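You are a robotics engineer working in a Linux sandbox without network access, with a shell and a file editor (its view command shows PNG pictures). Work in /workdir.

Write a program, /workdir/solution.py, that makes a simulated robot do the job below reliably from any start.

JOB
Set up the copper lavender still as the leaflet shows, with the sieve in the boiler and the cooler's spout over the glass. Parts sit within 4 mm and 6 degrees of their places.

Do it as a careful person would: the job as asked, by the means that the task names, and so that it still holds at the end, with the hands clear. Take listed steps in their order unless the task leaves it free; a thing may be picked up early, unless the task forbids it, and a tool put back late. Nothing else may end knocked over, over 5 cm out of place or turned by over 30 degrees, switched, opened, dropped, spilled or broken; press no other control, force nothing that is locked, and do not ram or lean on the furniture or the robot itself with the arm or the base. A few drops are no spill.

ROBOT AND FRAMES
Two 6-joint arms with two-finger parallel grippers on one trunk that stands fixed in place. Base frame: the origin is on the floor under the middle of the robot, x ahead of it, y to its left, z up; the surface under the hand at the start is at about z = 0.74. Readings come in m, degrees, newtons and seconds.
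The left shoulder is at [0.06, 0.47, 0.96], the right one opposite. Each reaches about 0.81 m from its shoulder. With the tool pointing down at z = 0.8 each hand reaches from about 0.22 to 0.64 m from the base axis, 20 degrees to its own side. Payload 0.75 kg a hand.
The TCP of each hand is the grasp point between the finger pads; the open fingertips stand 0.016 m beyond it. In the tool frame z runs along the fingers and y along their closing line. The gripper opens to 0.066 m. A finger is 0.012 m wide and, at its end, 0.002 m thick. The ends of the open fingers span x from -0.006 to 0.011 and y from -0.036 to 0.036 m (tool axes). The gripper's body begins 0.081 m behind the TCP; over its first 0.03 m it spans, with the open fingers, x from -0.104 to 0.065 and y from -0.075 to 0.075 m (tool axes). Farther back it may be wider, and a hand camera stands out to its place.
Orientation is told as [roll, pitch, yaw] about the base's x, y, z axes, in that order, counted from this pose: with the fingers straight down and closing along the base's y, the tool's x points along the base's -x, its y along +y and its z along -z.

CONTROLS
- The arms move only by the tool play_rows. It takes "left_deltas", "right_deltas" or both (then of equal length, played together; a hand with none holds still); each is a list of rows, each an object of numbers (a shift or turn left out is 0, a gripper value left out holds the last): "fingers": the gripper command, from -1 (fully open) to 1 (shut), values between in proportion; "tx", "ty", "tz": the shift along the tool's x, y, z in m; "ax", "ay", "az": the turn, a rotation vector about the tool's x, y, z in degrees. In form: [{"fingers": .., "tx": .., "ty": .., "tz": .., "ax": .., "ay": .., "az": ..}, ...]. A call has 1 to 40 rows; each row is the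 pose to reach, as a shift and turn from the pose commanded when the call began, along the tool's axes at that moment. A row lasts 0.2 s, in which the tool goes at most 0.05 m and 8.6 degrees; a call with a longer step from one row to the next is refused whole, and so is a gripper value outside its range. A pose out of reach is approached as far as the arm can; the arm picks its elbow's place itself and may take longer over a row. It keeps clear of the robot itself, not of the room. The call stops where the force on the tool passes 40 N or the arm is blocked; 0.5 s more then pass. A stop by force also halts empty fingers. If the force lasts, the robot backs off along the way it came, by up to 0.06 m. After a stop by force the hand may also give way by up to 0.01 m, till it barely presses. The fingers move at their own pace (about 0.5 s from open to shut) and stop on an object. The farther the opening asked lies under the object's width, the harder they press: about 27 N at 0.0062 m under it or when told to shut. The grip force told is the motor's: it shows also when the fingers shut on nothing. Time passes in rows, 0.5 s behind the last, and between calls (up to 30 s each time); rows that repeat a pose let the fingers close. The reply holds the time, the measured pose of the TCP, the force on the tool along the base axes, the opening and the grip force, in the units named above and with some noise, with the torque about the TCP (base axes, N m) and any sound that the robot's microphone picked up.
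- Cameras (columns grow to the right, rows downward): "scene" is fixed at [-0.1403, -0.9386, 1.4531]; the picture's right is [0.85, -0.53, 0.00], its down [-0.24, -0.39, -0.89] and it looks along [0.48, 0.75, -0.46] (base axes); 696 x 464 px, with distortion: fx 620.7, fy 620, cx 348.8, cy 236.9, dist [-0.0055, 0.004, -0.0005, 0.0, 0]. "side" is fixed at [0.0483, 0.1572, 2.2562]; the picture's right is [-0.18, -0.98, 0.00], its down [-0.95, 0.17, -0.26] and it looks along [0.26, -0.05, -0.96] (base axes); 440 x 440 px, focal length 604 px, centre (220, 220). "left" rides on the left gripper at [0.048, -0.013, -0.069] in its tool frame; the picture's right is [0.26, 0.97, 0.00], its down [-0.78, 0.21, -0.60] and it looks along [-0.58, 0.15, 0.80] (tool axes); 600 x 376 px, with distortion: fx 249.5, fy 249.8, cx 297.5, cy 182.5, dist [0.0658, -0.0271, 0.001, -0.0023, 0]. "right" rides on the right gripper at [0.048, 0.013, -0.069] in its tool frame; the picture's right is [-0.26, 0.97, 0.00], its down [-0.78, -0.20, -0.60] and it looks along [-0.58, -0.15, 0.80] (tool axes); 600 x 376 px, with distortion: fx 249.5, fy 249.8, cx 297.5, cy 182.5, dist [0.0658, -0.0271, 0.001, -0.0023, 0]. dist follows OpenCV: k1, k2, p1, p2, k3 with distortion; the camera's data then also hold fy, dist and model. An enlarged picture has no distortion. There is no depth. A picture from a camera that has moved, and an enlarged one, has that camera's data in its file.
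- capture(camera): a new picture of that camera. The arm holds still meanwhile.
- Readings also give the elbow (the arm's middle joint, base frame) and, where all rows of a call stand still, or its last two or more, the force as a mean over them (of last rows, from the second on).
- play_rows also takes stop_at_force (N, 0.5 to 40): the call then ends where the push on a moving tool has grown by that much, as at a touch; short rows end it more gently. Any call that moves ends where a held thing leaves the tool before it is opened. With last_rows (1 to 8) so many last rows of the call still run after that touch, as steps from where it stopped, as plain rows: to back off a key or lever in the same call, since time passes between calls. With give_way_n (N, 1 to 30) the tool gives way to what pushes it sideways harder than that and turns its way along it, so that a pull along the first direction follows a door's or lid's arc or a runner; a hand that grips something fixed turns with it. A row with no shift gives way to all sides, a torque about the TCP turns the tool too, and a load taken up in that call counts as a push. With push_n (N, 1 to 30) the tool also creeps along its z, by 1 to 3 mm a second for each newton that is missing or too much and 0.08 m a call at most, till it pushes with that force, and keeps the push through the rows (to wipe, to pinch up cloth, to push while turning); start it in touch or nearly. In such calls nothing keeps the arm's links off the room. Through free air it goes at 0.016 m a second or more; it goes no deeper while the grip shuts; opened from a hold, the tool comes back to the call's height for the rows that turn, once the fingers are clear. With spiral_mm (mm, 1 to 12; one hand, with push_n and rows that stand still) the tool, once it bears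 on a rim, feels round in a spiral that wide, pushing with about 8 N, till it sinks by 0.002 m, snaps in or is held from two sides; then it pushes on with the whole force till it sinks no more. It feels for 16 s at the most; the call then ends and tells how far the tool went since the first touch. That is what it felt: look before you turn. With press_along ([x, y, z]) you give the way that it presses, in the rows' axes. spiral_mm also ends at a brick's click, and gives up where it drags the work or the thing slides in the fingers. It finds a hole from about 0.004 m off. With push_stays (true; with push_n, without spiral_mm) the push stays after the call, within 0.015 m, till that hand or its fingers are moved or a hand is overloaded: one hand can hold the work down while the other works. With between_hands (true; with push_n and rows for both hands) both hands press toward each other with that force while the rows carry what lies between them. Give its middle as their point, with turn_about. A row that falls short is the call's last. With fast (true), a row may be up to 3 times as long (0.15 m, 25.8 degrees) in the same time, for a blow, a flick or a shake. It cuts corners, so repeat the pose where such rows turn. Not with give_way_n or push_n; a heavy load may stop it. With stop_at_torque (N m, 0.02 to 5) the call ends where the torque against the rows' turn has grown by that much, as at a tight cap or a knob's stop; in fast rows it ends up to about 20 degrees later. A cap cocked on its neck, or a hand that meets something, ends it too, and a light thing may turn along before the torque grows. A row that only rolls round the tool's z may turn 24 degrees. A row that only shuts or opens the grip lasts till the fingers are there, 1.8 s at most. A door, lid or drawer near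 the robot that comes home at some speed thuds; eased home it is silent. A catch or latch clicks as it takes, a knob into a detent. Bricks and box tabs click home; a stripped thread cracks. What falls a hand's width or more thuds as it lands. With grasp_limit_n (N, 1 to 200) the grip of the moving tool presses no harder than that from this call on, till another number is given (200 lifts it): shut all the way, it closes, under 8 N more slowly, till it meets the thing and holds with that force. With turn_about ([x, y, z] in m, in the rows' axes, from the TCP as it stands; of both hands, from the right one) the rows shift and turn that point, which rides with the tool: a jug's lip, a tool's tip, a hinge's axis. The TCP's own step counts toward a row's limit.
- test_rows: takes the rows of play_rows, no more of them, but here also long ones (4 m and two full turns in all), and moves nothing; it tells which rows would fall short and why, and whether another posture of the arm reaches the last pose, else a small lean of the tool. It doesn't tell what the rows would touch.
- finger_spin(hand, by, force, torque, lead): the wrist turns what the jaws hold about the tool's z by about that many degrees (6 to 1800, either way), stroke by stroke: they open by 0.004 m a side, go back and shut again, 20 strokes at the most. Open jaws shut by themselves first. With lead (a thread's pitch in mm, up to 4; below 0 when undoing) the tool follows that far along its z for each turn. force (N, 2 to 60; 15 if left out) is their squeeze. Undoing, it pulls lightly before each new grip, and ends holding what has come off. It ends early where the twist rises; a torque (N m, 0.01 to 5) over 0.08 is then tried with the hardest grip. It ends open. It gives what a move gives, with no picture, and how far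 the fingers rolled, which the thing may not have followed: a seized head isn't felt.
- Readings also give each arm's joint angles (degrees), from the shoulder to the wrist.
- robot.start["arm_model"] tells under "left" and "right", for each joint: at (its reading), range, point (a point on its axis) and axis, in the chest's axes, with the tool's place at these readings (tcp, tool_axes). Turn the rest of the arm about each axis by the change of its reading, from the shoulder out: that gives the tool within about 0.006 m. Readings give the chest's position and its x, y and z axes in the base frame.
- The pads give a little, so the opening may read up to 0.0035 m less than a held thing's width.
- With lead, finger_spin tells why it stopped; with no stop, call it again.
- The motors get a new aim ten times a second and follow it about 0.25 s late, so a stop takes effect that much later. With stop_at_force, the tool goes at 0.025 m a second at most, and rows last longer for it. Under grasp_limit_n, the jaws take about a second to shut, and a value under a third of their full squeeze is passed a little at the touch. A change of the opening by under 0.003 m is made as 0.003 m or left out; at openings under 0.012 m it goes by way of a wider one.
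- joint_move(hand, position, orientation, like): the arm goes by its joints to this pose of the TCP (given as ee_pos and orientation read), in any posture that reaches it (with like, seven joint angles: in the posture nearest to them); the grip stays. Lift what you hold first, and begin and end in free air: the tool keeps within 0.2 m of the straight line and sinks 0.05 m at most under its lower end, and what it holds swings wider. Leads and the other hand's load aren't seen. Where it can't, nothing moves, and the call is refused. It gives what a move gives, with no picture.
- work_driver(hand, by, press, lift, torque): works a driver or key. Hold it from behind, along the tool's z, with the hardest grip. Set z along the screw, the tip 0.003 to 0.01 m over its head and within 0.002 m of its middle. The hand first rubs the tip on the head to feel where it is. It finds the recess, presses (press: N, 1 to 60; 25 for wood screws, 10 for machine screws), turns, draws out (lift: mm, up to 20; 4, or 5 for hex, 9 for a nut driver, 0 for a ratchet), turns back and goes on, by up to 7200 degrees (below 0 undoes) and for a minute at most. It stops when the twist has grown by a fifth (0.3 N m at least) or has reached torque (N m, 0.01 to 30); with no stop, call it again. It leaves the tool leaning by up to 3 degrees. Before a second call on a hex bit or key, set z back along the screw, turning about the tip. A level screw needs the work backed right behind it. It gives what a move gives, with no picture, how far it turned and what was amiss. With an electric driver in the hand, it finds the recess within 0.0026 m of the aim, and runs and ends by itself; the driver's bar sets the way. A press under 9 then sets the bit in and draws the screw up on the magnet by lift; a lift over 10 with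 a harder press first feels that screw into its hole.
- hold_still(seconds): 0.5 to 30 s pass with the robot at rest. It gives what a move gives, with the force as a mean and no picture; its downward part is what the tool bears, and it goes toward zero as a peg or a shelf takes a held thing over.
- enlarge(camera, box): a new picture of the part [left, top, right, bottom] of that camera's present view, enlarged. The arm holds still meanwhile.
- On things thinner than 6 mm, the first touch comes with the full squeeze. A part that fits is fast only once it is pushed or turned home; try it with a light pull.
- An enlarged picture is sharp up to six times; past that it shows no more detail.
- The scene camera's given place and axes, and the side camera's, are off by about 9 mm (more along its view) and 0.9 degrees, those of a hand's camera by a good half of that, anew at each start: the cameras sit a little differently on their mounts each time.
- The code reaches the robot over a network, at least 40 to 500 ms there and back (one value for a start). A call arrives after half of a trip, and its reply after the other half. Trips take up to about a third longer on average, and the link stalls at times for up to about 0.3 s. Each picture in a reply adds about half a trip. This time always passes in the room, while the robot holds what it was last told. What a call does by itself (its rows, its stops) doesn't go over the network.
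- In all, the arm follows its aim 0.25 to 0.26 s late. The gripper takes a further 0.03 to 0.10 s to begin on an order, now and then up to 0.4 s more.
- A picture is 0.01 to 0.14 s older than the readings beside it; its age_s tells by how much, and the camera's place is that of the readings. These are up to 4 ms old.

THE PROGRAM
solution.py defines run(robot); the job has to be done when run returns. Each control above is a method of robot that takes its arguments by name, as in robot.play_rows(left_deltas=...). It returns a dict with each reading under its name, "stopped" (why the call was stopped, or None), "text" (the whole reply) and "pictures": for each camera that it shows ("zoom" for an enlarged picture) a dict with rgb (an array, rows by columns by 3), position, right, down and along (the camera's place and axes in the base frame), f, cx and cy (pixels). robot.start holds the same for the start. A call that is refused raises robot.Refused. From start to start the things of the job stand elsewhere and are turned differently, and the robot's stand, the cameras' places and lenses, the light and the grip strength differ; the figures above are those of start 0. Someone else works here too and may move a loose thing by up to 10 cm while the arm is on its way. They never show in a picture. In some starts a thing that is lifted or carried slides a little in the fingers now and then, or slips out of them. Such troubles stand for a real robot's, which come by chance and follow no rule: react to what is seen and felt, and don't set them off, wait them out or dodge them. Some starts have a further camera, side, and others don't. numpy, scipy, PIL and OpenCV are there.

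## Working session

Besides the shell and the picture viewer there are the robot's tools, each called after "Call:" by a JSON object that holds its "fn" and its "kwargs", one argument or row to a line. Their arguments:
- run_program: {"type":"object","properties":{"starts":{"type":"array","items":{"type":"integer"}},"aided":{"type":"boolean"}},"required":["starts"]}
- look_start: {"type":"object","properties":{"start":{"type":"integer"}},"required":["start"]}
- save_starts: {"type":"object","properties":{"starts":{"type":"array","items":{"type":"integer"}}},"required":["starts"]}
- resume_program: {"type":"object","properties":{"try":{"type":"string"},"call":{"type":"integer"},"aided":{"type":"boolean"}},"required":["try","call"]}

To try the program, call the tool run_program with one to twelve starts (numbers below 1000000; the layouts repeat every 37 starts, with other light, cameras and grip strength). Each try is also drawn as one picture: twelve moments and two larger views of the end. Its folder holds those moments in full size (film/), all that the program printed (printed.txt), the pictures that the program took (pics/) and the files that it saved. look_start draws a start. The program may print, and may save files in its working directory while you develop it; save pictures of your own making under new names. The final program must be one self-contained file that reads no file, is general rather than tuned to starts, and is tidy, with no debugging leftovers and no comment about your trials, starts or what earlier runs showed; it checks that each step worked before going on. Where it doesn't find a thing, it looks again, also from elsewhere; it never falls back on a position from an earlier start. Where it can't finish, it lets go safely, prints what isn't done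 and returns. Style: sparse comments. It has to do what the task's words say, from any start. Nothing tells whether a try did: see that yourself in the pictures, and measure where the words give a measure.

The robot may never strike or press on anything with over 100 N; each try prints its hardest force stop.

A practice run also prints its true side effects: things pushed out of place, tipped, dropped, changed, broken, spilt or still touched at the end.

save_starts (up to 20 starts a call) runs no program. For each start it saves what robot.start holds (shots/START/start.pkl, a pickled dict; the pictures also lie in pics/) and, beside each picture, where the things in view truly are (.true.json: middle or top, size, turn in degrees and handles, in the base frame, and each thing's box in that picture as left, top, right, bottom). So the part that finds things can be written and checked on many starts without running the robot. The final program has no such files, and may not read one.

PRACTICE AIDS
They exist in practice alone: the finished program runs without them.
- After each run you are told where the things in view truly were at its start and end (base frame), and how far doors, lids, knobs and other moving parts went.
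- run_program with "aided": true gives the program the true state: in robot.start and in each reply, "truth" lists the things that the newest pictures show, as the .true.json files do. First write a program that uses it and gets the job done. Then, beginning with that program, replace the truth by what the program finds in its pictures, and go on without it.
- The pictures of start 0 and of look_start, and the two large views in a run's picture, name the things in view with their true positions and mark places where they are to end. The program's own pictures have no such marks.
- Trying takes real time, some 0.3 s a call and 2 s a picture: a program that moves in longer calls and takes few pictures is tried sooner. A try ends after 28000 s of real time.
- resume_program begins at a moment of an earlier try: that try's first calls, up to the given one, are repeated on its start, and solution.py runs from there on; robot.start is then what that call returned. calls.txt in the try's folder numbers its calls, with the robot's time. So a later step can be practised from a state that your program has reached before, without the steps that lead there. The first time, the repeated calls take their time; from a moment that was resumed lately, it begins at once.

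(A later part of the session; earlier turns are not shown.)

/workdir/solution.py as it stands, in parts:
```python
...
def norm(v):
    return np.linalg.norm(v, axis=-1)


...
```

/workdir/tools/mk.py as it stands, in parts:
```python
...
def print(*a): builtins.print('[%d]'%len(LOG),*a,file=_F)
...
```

Call:
{"fn": "run_program", "kwargs": {
  "starts": [443,444,445,446,447,448,449,450,451,452,453,454]
}}

```text
start 443: the program ran to its end; ended at 1429 s after 631 calls; force stops 0; side effects: none; picture: runs/034_start443/film.png
truly, at the start (base frame, m): spirit burner middle [0.364, -0.141, 0.757], turned 76.0 degrees; boiler middle [0.645, 0.055, 0.784], turned -90.0 degrees; sieve middle [0.363, 0.084, 0.757], turned -175.0 degrees; column middle [0.59, -0.037, 0.775], turned -90.0 degrees; onion head middle [0.451, 0.118, 0.782], turned 79.0 degrees; cooler middle [0.667, -0.436, 0.788], turned 157.0 degrees; cooling coil middle [0.682, -0.21, 0.799], turned -38.0 degrees; swan neck middle [0.597, -0.51, 0.802], turned 180.0 degrees; thermometer middle [0.442, -0.3, 0.765], turned 151.0 degrees; collecting glass middle [0.328, -0.489, 0.757], turned -91.0 degrees; still stand middle [0.56, -0.22, 0.795], turned -90.0 degrees; lavender still board middle [0.55, -0.22, 0.772], turned -90.0 degrees
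truly, at the end (base frame, m): spirit burner middle [0.578, -0.155, 0.785], turned 55.0 degrees; boiler middle [0.578, -0.155, 0.846], turned -168.0 degrees; sieve middle [0.579, -0.156, 0.881], turned 131.0 degrees; column middle [0.579, -0.154, 0.893], turned -131.0 degrees; onion head middle [0.579, -0.154, 0.938], turned 4.0 degrees; cooler middle [0.564, -0.29, 0.868], turned -88.0 degrees; cooling coil middle [0.578, -0.29, 0.883], turned -24.0 degrees; swan neck middle [0.578, -0.223, 0.966], turned -90.0 degrees; thermometer middle [0.578, -0.186, 1.013], turned -176.0 degrees; collecting glass middle [0.521, -0.291, 0.792], turned 100.0 degrees
truly, parts that move: brown carton back top flap turns from 90 (shut) to 0 (open) degrees: 0 at the start, 0 to 0 on the way, 0 at the end; brown carton front top flap turns from 90 (shut) to 0 (open) degrees: 0 at the start, 0 to 0 on the way, 0 at the end
the right arm stopped: stopped in row 6 (right hand): the held thing left the tool; the commanded pose is now the measured one
The still is set up.

start 444: the program ran to its end; ended at 878 s after 483 calls; force stops 0; side effects: none; picture: runs/034_start444/film.png
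truly, at the start (base frame, m): spirit burner middle [0.444, 0.043, 0.769], turned -78.0 degrees; boiler middle [0.645, 0.255, 0.784], turned -90.0 degrees; sieve middle [0.363, 0.164, 0.757], turned -142.0 degrees; column middle [0.64, 0.16, 0.775], turned 109.0 degrees; onion head middle [0.532, 0.291, 0.782], turned 179.0 degrees; cooler middle [0.647, -0.21, 0.788], turned -90.0 degrees; cooling coil middle [0.562, -0.248, 0.799], turned 35.0 degrees; swan neck middle [0.598, -0.31, 0.802], turned -180.0 degrees; thermometer middle [0.443, -0.141, 0.765], turned -46.0 degrees; collecting glass middle [0.47, -0.296, 0.776], turned -168.0 degrees; still stand middle [0.56, -0.02, 0.795], turned -90.0 degrees; lavender still board middle [0.55, -0.02, 0.772], turned -90.0 degrees
truly, at the end (base frame, m): spirit burner middle [0.579, 0.044, 0.785], turned -65.0 degrees; boiler middle [0.579, 0.044, 0.846], turned -105.0 degrees; sieve middle [0.578, 0.044, 0.881], turned -69.0 degrees; column middle [0.578, 0.045, 0.893], turned 99.0 degrees; onion head middle [0.579, 0.044, 0.938], turned 180.0 degrees; cooler middle [0.565, -0.091, 0.868], turned -89.0 degrees; cooling coil middle [0.579, -0.091, 0.883], turned 37.0 degrees; swan neck middle [0.579, -0.025, 0.966], turned -90.0 degrees; thermometer middle [0.579, 0.014, 1.013], turned 6.0 degrees; collecting glass middle [0.521, -0.09, 0.792], turned -154.0 degrees
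truly, parts that move: brown carton front top flap turns from 90 (shut) to 0 (open) degrees: 0 at the start, 0 to 0 on the way, 0 at the end; brown carton left top flap turns from 90 (shut) to 0 (open) degrees: 0 at the start, 0 to 0 on the way, 0 at the end; brown carton back top flap turns from 90 (shut) to 0 (open) degrees: 0 at the start, 0 to 0 on the way, 0 at the end
the boiler isn't where it was
The still is set up.

start 445: the program ran to its end; ended at 778 s after 472 calls; force stops 0; side effects: none; picture: runs/034_start445/film.png
truly, at the start (base frame, m): spirit burner middle [0.379, 0.056, 0.765], turned 66.0 degrees; boiler middle [0.645, 0.205, 0.784], turned -90.0 degrees; sieve middle [0.401, -0.033, 0.769], turned 10.0 degrees; column middle [0.574, 0.115, 0.775], turned -84.0 degrees; onion head middle [0.528, 0.246, 0.782], turned -58.0 degrees; cooler middle [0.568, -0.27, 0.788], turned -36.0 degrees; cooling coil middle [0.683, -0.159, 0.799], turned 146.0 degrees; swan neck middle [0.597, -0.36, 0.802], turned 180.0 degrees; thermometer middle [0.386, -0.343, 0.753], turned -115.0 degrees; collecting glass middle [0.34, -0.248, 0.764], turned 97.0 degrees; still stand middle [0.56, -0.07, 0.795], turned -90.0 degrees; lavender still board middle [0.55, -0.07, 0.772], turned -90.0 degrees
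truly, at the end (base frame, m): spirit burner middle [0.579, -0.005, 0.785], turned -18.0 degrees; boiler middle [0.579, -0.005, 0.846], turned -87.0 degrees; sieve middle [0.58, -0.006, 0.881], turned 36.0 degrees; column middle [0.579, -0.005, 0.893], turned -99.0 degrees; onion head middle [0.579, -0.005, 0.938], turned -31.0 degrees; cooler middle [0.566, -0.14, 0.868], turned -90.0 degrees; cooling coil middle [0.58, -0.14, 0.883], turned 177.0 degrees; swan neck middle [0.58, -0.072, 0.966], turned -90.0 degrees; thermometer middle [0.58, -0.034, 1.013], turned -31.0 degrees; collecting glass middle [0.52, -0.141, 0.792], turned 95.0 degrees
truly, parts that move: brown carton back top flap turns from 90 (shut) to 0 (open) degrees: 0 at the start, 0 to 0 on the way, 0 at the end; brown carton left top flap turns from 90 (shut) to 0 (open) degrees: 0 at the start, 0 to 0 on the way, 0 at the end
The still is set up.

start 446: the program ran to its end; ended at 815 s after 512 calls; force stops 0; side effects: none; picture: runs/034_start446/film.png
truly, at the start (base frame, m): spirit burner middle [0.395, -0.065, 0.769], turned 28.0 degrees; boiler middle [0.624, 0.34, 0.779], turned -23.0 degrees; sieve middle [0.407, 0.037, 0.769], turned 93.0 degrees; column middle [0.405, 0.378, 0.768], turned 1.0 degrees; onion head middle [0.522, 0.403, 0.764], turned -71.0 degrees; cooler middle [0.647, -0.21, 0.788], turned -90.0 degrees; cooling coil middle [0.545, -0.21, 0.799], turned -90.0 degrees; swan neck middle [0.598, -0.31, 0.802], turned -180.0 degrees; thermometer middle [0.337, -0.159, 0.753], turned 83.0 degrees; collecting glass middle [0.462, -0.255, 0.776], turned 102.0 degrees; still stand middle [0.56, -0.02, 0.795], turned -90.0 degrees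; lavender still board middle [0.55, -0.02, 0.772], turned -90.0 degrees
truly, at the end (base frame, m): spirit burner middle [0.577, 0.045, 0.785], turned 27.0 degrees; boiler middle [0.578, 0.045, 0.846], turned -64.0 degrees; sieve middle [0.578, 0.043, 0.881], turned 134.0 degrees; column middle [0.579, 0.045, 0.893], turned -42.0 degrees; onion head middle [0.579, 0.045, 0.938], turned -8.0 degrees; cooler middle [0.565, -0.089, 0.868], turned -89.0 degrees; cooling coil middle [0.578, -0.089, 0.883], turned -97.0 degrees; swan neck middle [0.578, -0.022, 0.966], turned -90.0 degrees; thermometer middle [0.577, 0.015, 1.013], turned 125.0 degrees; collecting glass middle [0.521, -0.09, 0.792], turned 115.0 degrees
truly, parts that move: brown carton back top flap turns from 90 (shut) to 0 (open) degrees: 0 at the start, 0 to 0 on the way, 0 at the end; brown carton front top flap turns from 90 (shut) to 0 (open) degrees: 0 at the start, 0 to 0 on the way, 0 at the end; brown carton left top flap turns from 90 (shut) to 0 (open) degrees: 0 at the start, 0 to 0 on the way, 0 at the end
the left arm stopped: stopped in row 13 (left hand): the held thing left the tool; the commanded pose is now the measured one
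The still is set up.

start 447: the program ran to its end; ended at 895 s after 453 calls; force stops 0; side effects: none; picture: runs/034_start447/film.png
truly, at the start (base frame, m): spirit burner middle [0.363, -0.041, 0.757], turned 42.0 degrees; boiler middle [0.655, 0.123, 0.784], turned -32.0 degrees; sieve middle [0.377, 0.072, 0.765], turned 111.0 degrees; column middle [0.534, 0.073, 0.775], turned 101.0 degrees; onion head middle [0.519, 0.304, 0.765], turned -141.0 degrees; cooler middle [0.614, -0.332, 0.788], turned -178.0 degrees; cooling coil middle [0.539, -0.321, 0.799], turned -80.0 degrees; swan neck middle [0.598, -0.41, 0.802], turned -180.0 degrees; thermometer middle [0.4, -0.228, 0.765], turned -136.0 degrees; collecting glass middle [0.399, -0.142, 0.776], turned 55.0 degrees; still stand middle [0.56, -0.12, 0.795], turned -90.0 degrees; lavender still board middle [0.55, -0.12, 0.772], turned -90.0 degrees
truly, at the end (base frame, m): spirit burner middle [0.579, -0.055, 0.785], turned 20.0 degrees; boiler middle [0.579, -0.055, 0.846], turned -35.0 degrees; sieve middle [0.579, -0.055, 0.881], turned 74.0 degrees; column middle [0.579, -0.055, 0.893], turned 135.0 degrees; onion head middle [0.58, -0.055, 0.938], turned 2.0 degrees; cooler middle [0.566, -0.19, 0.868], turned -91.0 degrees; cooling coil middle [0.58, -0.189, 0.883], turned -85.0 degrees; swan neck middle [0.581, -0.122, 0.966], turned -90.0 degrees; thermometer middle [0.58, -0.084, 1.013], turned -87.0 degrees; collecting glass middle [0.521, -0.19, 0.792], turned 41.0 degrees
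truly, parts that move: brown carton back top flap turns from 90 (shut) to 0 (open) degrees: 0 at the start, 0 to 0 on the way, 0 at the end; brown carton front top flap turns from 90 (shut) to 0 (open) degrees: 0 at the start, 0 to 0 on the way, 0 at the end; brown carton left top flap turns from 90 (shut) to 0 (open) degrees: 0 at the start, 0 to 0 on the way, 0 at the end
The still is set up.

start 448: the program ran to its end; ended at 969 s after 599 calls; force stops 0; side effects: none; picture: runs/034_start448/film.png
truly, at the start (base frame, m): spirit burner middle [0.516, 0.182, 0.769], turned 22.0 degrees; boiler middle [0.652, 0.335, 0.78], turned 156.0 degrees; sieve middle [0.452, 0.3, 0.769], turned 88.0 degrees; column middle [0.671, 0.168, 0.775], turned 155.0 degrees; onion head middle [0.53, 0.255, 0.782], turned -90.0 degrees; cooler middle [0.631, -0.22, 0.788], turned 124.0 degrees; cooling coil middle [0.525, -0.234, 0.799], turned 40.0 degrees; swan neck middle [0.597, -0.31, 0.802], turned 180.0 degrees; thermometer middle [0.451, -0.101, 0.765], turned 131.0 degrees; collecting glass middle [0.347, -0.252, 0.758], turned 92.0 degrees; still stand middle [0.56, -0.02, 0.795], turned -90.0 degrees; lavender still board middle [0.55, -0.02, 0.772], turned -90.0 degrees
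truly, at the end (base frame, m): spirit burner middle [0.578, 0.045, 0.785], turned -4.0 degrees; boiler middle [0.579, 0.044, 0.846], turned 116.0 degrees; sieve middle [0.578, 0.044, 0.881], turned 114.0 degrees; column middle [0.579, 0.043, 0.893], turned 143.0 degrees; onion head middle [0.578, 0.043, 0.938], turned -61.0 degrees; cooler middle [0.566, -0.091, 0.868], turned -90.0 degrees; cooling coil middle [0.579, -0.092, 0.883], turned 12.0 degrees; swan neck middle [0.579, -0.023, 0.966], turned -89.0 degrees; thermometer middle [0.579, 0.014, 1.013], turned -176.0 degrees; collecting glass middle [0.521, -0.091, 0.792], turned -21.0 degrees
truly, parts that move: brown carton back top flap turns from 90 (shut) to 0 (open) degrees: 0 at the start, 0 to 0 on the way, 0 at the end
the sieve has shifted in the fingers
the sieve has shifted in the fingers
the cooling coil doesn't go in
the swan neck has shifted in the fingers
The still is set up.

start 449: the program ran to its end; ended at 801 s after 471 calls; force stops 0; side effects: none; picture: runs/034_start449/film.png
truly, at the start (base frame, m): spirit burner middle [0.343, 0.248, 0.757], turned -131.0 degrees; boiler middle [0.634, 0.297, 0.784], turned 81.0 degrees; sieve middle [0.367, 0.144, 0.757], turned -105.0 degrees; column middle [0.59, 0.163, 0.775], turned -90.0 degrees; onion head middle [0.524, 0.294, 0.782], turned 25.0 degrees; cooler middle [0.661, -0.242, 0.788], turned 170.0 degrees; cooling coil middle [0.545, -0.21, 0.799], turned -90.0 degrees; swan neck middle [0.598, -0.31, 0.802], turned -180.0 degrees; thermometer middle [0.44, -0.201, 0.765], turned 55.0 degrees; collecting glass middle [0.353, -0.232, 0.764], turned -106.0 degrees; still stand middle [0.56,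 -0.02, 0.795], turned -90.0 degrees; lavender still board middle [0.55, -0.02, 0.772], turned -90.0 degrees
truly, at the end (base frame, m): spirit burner middle [0.578, 0.044, 0.785], turned 164.0 degrees; boiler middle [0.578, 0.045, 0.846], turned 48.0 degrees; sieve middle [0.578, 0.045, 0.881], turned -138.0 degrees; column middle [0.578, 0.045, 0.893], turned -98.0 degrees; onion head middle [0.578, 0.045, 0.938], turned 42.0 degrees; cooler middle [0.566, -0.09, 0.868], turned -89.0 degrees; cooling coil middle [0.58, -0.09, 0.883], turned -85.0 degrees; swan neck middle [0.578, -0.022, 0.966], turned -89.0 degrees; thermometer middle [0.577, 0.015, 1.013], turned 116.0 degrees; collecting glass middle [0.52, -0.09, 0.792], turned -117.0 degrees
truly, parts that move: brown carton back top flap turns from 90 (shut) to 0 (open) degrees: 0 at the start, 0 to 0 on the way, 0 at the end; brown carton back wall turns from 90 (shut) to 0 (open) degrees: 178 at the start, 178 to 178 on the way, 178 at the end
The still is set up.

start 450: the program ran to its end; ended at 1019 s after 500 calls; force stops 0; side effects: none; picture: runs/034_start450/film.png
truly, at the start (base frame, m): spirit burner middle [0.351, 0.021, 0.757], turned 106.0 degrees; boiler middle [0.647, 0.305, 0.784], turned -138.0 degrees; sieve middle [0.347, 0.096, 0.757], turned 69.0 degrees; column middle [0.393, 0.329, 0.769], turned -20.0 degrees; onion head middle [0.534, 0.266, 0.782], turned -105.0 degrees; cooler middle [0.646, -0.226, 0.788], turned -96.0 degrees; cooling coil middle [0.523, -0.207, 0.799], turned -78.0 degrees; swan neck middle [0.597, -0.31, 0.802], turned 180.0 degrees; thermometer middle [0.339, -0.082, 0.753], turned 138.0 degrees; collecting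 glass middle [0.359, -0.333, 0.764], turned -156.0 degrees; still stand middle [0.56, -0.02, 0.795], turned -90.0 degrees; lavender still board middle [0.55, -0.02, 0.772], turned -90.0 degrees
truly, at the end (base frame, m): spirit burner middle [0.579, 0.044, 0.785], turned 123.0 degrees; boiler middle [0.579, 0.044, 0.846], turned -171.0 degrees; sieve middle [0.579, 0.043, 0.881], turned 146.0 degrees; column middle [0.579, 0.044, 0.893], turned 53.0 degrees; onion head middle [0.579, 0.044, 0.938], turned -85.0 degrees; cooler middle [0.566, -0.09, 0.868], turned -90.0 degrees; cooling coil middle [0.579, -0.091, 0.883], turned -102.0 degrees; swan neck middle [0.579, -0.024, 0.966], turned -90.0 degrees; thermometer middle [0.579, 0.013, 1.013], turned 177.0 degrees; collecting glass middle [0.521, -0.09, 0.792], turned -93.0 degrees
truly, parts that move: brown carton left top flap turns from 90 (shut) to 0 (open) degrees: 0 at the start, 0 to 0 on the way, 0 at the end; brown carton front top flap turns from 90 (shut) to 0 (open) degrees: 0 at the start, 0 to 0 on the way, 0 at the end; brown carton back top flap turns from 90 (shut) to 0 (open) degrees: 0 at the start, 0 to 0 on the way, 0 at the end
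the sieve has shifted in the fingers
the sieve can't be made out in the fingers
The still is set up.

start 451: the program ran to its end; ended at 1066 s after 566 calls; force stops 0; side effects: none; picture: runs/034_start451/film.png
truly, at the start (base frame, m): spirit burner middle [0.442, 0.011, 0.769], turned 1.0 degrees; boiler middle [0.656, 0.305, 0.784], turned -60.0 degrees; sieve middle [0.401, 0.222, 0.769], turned 150.0 degrees; column middle [0.59, 0.163, 0.775], turned -90.0 degrees; onion head middle [0.542, 0.268, 0.782], turned -4.0 degrees; cooler middle [0.547, -0.423, 0.768], turned 174.0 degrees; cooling coil middle [0.569, -0.252, 0.799], turned -167.0 degrees; swan neck middle [0.597, -0.31, 0.802], turned 180.0 degrees; thermometer middle [0.422, -0.348, 0.765], turned -75.0 degrees; collecting glass middle [0.33, -0.144, 0.757], turned 93.0 degrees; still stand middle [0.56, -0.02, 0.795], turned -90.0 degrees; lavender still board middle [0.55, -0.02, 0.772], turned -90.0 degrees
truly, at the end (base frame, m): spirit burner middle [0.578, 0.045, 0.785], turned 25.0 degrees; boiler middle [0.579, 0.045, 0.846], turned -88.0 degrees; sieve middle [0.58, 0.044, 0.881], turned -162.0 degrees; column middle [0.58, 0.044, 0.893], turned -92.0 degrees; onion head middle [0.58, 0.044, 0.938], turned 18.0 degrees; cooler middle [0.566, -0.091, 0.868], turned -87.0 degrees; cooling coil middle [0.58, -0.09, 0.883], turned -165.0 degrees; swan neck middle [0.58, -0.022, 0.966], turned -90.0 degrees; thermometer middle [0.58, 0.016, 1.013], turned -141.0 degrees; collecting glass middle [0.52, -0.09, 0.792], turned -123.0 degrees
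truly, parts that move: brown carton back top flap turns from 90 (shut) to 0 (open) degrees: 0 at the start, 0 to 0 on the way, 0 at the end; brown carton front top flap turns from 90 (shut) to 0 (open) degrees: 0 at the start, 0 to 0 on the way, 0 at the end; brown carton left top flap turns from 90 (shut) to 0 (open) degrees: 0 at the start, 0 to 0 on the way, 0 at the end
the left arm stopped: stopped in row 7 (left hand): the held thing left the tool; the commanded pose is now the measured one
the sieve has shifted in the fingers
the cooler has shifted in the fingers
The still is set up.

start 452: the program ran to its end; ended at 862 s after 510 calls; force stops 0; side effects: none; picture: runs/034_start452/film.png
truly, at the start (base frame, m): spirit burner middle [0.368, 0.011, 0.757], turned -69.0 degrees; boiler middle [0.664, 0.243, 0.784], turned -90.0 degrees; sieve middle [0.336, 0.091, 0.757], turned 151.0 degrees; column middle [0.547, 0.183, 0.775], turned -95.0 degrees; onion head middle [0.541, 0.273, 0.782], turned -32.0 degrees; cooler middle [0.629, -0.222, 0.788], turned 94.0 degrees; cooling coil middle [0.548, -0.231, 0.799], turned 71.0 degrees; swan neck middle [0.597, -0.31, 0.802], turned 180.0 degrees; thermometer middle [0.445, -0.148, 0.765], turned -154.0 degrees; collecting glass middle [0.418, 0.099, 0.776], turned -85.0 degrees; still stand middle [0.56, -0.02, 0.795], turned -90.0 degrees; lavender still board middle [0.55, -0.02, 0.772], turned -90.0 degrees
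truly, at the end (base frame, m): spirit burner middle [0.579, 0.045, 0.785], turned -46.0 degrees; boiler middle [0.579, 0.044, 0.846], turned -104.0 degrees; sieve middle [0.58, 0.044, 0.881], turned -153.0 degrees; column middle [0.579, 0.044, 0.893], turned -126.0 degrees; onion head middle [0.58, 0.044, 0.938], turned -9.0 degrees; cooler middle [0.565, -0.09, 0.868], turned -91.0 degrees; cooling coil middle [0.578, -0.091, 0.883], turned 53.0 degrees; swan neck middle [0.578, -0.023, 0.966], turned -91.0 degrees; thermometer middle [0.58, 0.015, 1.013], turned -99.0 degrees; collecting glass middle [0.521, -0.089, 0.792], turned -135.0 degrees
truly, parts that move: brown carton left top flap turns from 90 (shut) to 0 (open) degrees: 0 at the start, 0 to 0 on the way, 0 at the end; brown carton back top flap turns from 90 (shut) to 0 (open) degrees: 0 at the start, 0 to 0 on the way, 0 at the end
the cooler isn't where it was
The still is set up.

start 453: the program ran to its end; ended at 1080 s after 580 calls; force stops 0; side effects: none; picture: runs/034_start453/film.png
truly, at the start (base frame, m): spirit burner middle [0.415, 0.01, 0.769], turned 80.0 degrees; boiler middle [0.658, 0.355, 0.784], turned 1.0 degrees; sieve middle [0.423, 0.199, 0.769], turned 133.0 degrees; column middle [0.624, 0.264, 0.775], turned -88.0 degrees; onion head middle [0.531, 0.409, 0.782], turned 59.0 degrees; cooler middle [0.631, -0.11, 0.788], turned 20.0 degrees; cooling coil middle [0.425, -0.25, 0.799], turned 60.0 degrees; swan neck middle [0.597, -0.21, 0.802], turned 180.0 degrees; thermometer middle [0.448, -0.148, 0.765], turned -166.0 degrees; collecting glass middle [0.336, 0.076, 0.757], turned 91.0 degrees; still stand middle [0.56, 0.08,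 0.795], turned -90.0 degrees; lavender still board middle [0.55, 0.08, 0.772], turned -90.0 degrees
truly, at the end (base frame, m): spirit burner middle [0.579, 0.145, 0.785], turned 105.0 degrees; boiler middle [0.579, 0.144, 0.846], turned -20.0 degrees; sieve middle [0.58, 0.144, 0.881], turned 139.0 degrees; column middle [0.58, 0.144, 0.893], turned -103.0 degrees; onion head middle [0.58, 0.145, 0.938], turned 28.0 degrees; cooler middle [0.565, 0.01, 0.868], turned -89.0 degrees; cooling coil middle [0.579, 0.01, 0.883], turned 27.0 degrees; swan neck middle [0.579, 0.076, 0.966], turned -90.0 degrees; thermometer middle [0.58, 0.114, 1.013], turned -129.0 degrees; collecting glass middle [0.521, 0.011, 0.792], turned -106.0 degrees
truly, parts that move: brown carton front top flap turns from 90 (shut) to 0 (open) degrees: 0 at the start, 0 to 0 on the way, 0 at the end; brown carton left top flap turns from 90 (shut) to 0 (open) degrees: 0 at the start, 0 to 0 on the way, 0 at the end; brown carton back top flap turns from 90 (shut) to 0 (open) degrees: 0 at the start, 0 to 0 on the way, 0 at the end
the boiler isn't where it was
the cooler doesn't go in
The still is set up.

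start 454: the program ran to its end; ended at 1217 s after 602 calls; force stops 0; side effects: none; picture: runs/034_start454/film.png
truly, at the start (base frame, m): spirit burner middle [0.441, 0.046, 0.769], turned 78.0 degrees; boiler middle [0.656, 0.318, 0.784], turned -77.0 degrees; sieve middle [0.445, 0.236, 0.769], turned -147.0 degrees; column middle [0.539, 0.163, 0.775], turned -68.0 degrees; onion head middle [0.54, 0.295, 0.782], turned -116.0 degrees; cooler middle [0.647, -0.21, 0.788], turned -90.0 degrees; cooling coil middle [0.565, -0.239, 0.799], turned 145.0 degrees; swan neck middle [0.597, -0.31, 0.802], turned 180.0 degrees; thermometer middle [0.483, -0.308, 0.765], turned 36.0 degrees; collecting glass middle [0.345, 0.058, 0.764], turned -170.0 degrees; still stand middle [0.56, -0.02, 0.795], turned -90.0 degrees; lavender still board middle [0.55, -0.02, 0.772], turned -90.0 degrees
truly, at the end (base frame, m): spirit burner middle [0.578, 0.045, 0.785], turned 102.0 degrees; boiler middle [0.579, 0.044, 0.846], turned -105.0 degrees; sieve middle [0.579, 0.044, 0.881], turned 167.0 degrees; column middle [0.579, 0.044, 0.893], turned -93.0 degrees; onion head middle [0.58, 0.044, 0.938], turned -94.0 degrees; cooler middle [0.566, -0.09, 0.868], turned -88.0 degrees; cooling coil middle [0.58, -0.089, 0.883], turned 156.0 degrees; swan neck middle [0.58, -0.022, 0.966], turned -90.0 degrees; thermometer middle [0.58, 0.015, 1.013], turned 86.0 degrees; collecting glass middle [0.521, -0.089, 0.792], turned 161.0 degrees
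truly, parts that move: brown carton back top flap turns from 90 (shut) to 0 (open) degrees: 0 at the start, 0 to 0 on the way, 0 at the end; brown carton front top flap turns from 90 (shut) to 0 (open) degrees: 0 at the start, 0 to 0 on the way, 0 at the end; brown carton left top flap turns from 90 (shut) to 0 (open) degrees: 0 at the start, 0 to 0 on the way, 0 at the end; brown carton left wall turns from 90 (shut) to 0 (open) degrees: 2 at the start, 2 to 2 on the way, 2 at the end
the spirit burner isn't where it was
the right arm stopped: stopped in row 11 (right hand): the held thing left the tool; the commanded pose is now the measured one
no grip brings the swan neck to its place
the swan neck can't be pushed free
no grip brings the swan neck to its place
The still is set up.
```

```bash
cd /workdir; cmp solution.py runs/034_start454/solution.py && echo "same file as run"; grep -c -E "#dbg|pickle|open\(" solution.py; for s in $(seq 443 454); do printf "%s out:%s shifted:%s last:%s\n" $s $(grep -c -E "left the tool|slipped out" runs/034_start$s/printed.txt) $(grep -c "shifted" runs/034_start$s/printed.txt) "$(tail -1 runs/034_start$s/printed.txt)"; done
python - <<'E'
import numpy as np
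# end positions (mm) as reported: burner, boiler, sieve, column, onion, cooler, coil, neck, thermometer, glass; then stand y
R={443:("578 -155 578 -155 579 -156 579 -154 579 -154 564 -290 578 -290 578 -223 578 -186 521 -291",-220),
444:("579 44 579 44 578 44 578 45 579 44 565 -91 579 -91 579 -25 579 14 521 -90",-20),
445:("579 -5 579 -5 580 -6 579 -5 579 -5 566 -140 580 -140 580 -72 580 -34 520 -141",-70),
446:("577 45 578 45 578 43 579 45 579 45 565 -89 578 -89 578 -22 577 15 521 -90",-20),
447:("579 -55 579 -55 579 -55 579 -55 580 -55 566 -190 580 -189 581 -122 580 -84 521 -190",-120),
448:("578 45 579 44 578 44 579 43 578 43 566 -91 579 -92 579 -23 579 14 521 -91",-20),
449:("578 44 578 45 578 45 578 45 578 45 566 -90 580 -90 578 -22 577 15 520 -90",-20),
450:("579 44 579 44 579 43 579 44 579 44 566 -90 579 -91 579 -24 579 13 521 -90",-20),
451:("578 45 579 45 580 44 580 44 580 44 566 -91 580 -90 580 -22 580 16 520 -90",-20),
452:("579 45 579 44 580 44 579 44 580 44 565 -90 578 -91 578 -23 580 15 521 -89",-20),
453:("579 145 579 144 580 144 580 144 580 145 565 10 579 10 579 76 580 114 521 11",80),
454:("578 45 579 44 579 44 579 44 580 44 566 -90 580 -89 580 -22 580 15 521 -89",-20)}
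goal=np.array([(18,65)]*5+[(5,-70),(18,-70),(18,-2.5),(18,35),(-40,-70)])
for s,(t,y) in R.items():
    print(s,'worst offset %.1f mm'%np.linalg.norm(np.array(t.split(),float).reshape(-1,2)-(560,y)-goal,axis=1).max())
E
```

```text
same file as run
0
443 out:1 shifted:0 last:The still is set up.
444 out:0 shifted:0 last:The still is set up.
445 out:0 shifted:0 last:The still is set up.
446 out:1 shifted:0 last:The still is set up.
447 out:0 shifted:0 last:The still is set up.
448 out:0 shifted:3 last:The still is set up.
449 out:0 shifted:0 last:The still is set up.
450 out:0 shifted:1 last:The still is set up.
451 out:1 shifted:2 last:The still is set up.
452 out:0 shifted:0 last:The still is set up.
453 out:0 shifted:0 last:The still is set up.
454 out:1 shifted:0 last:The still is set up.
443 worst offset 1.4 mm
444 worst offset 2.7 mm
445 worst offset 2.2 mm
446 worst offset 2.0 mm
447 worst offset 3.0 mm
448 worst offset 2.2 mm
449 worst offset 2.0 mm
450 worst offset 2.2 mm
451 worst offset 2.2 mm
452 worst offset 2.2 mm
453 worst offset 2.2 mm
454 worst offset 2.2 mm
```

View /workdir/runs/034_start454/film.png

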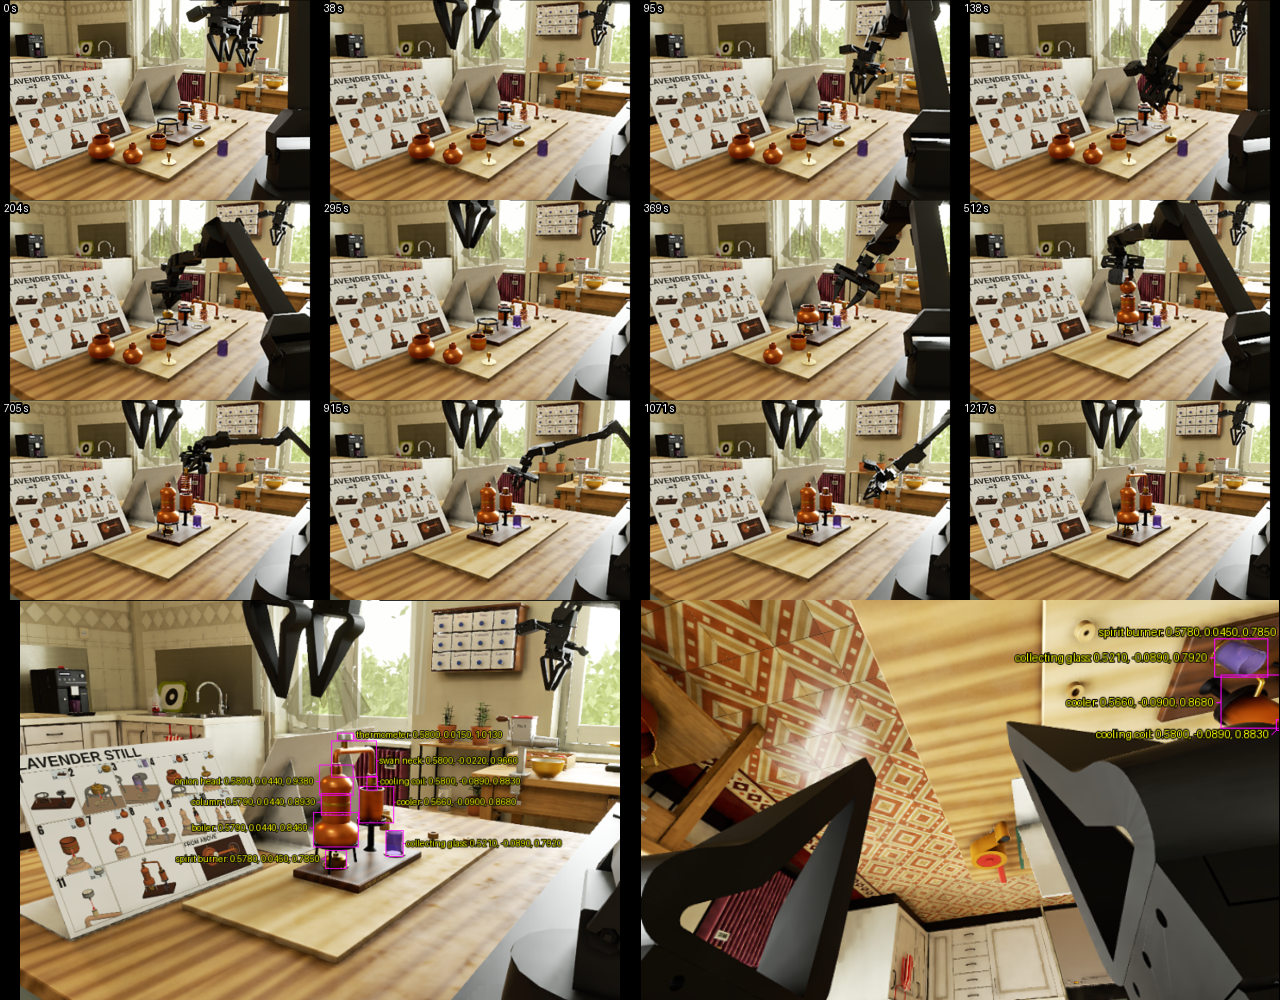

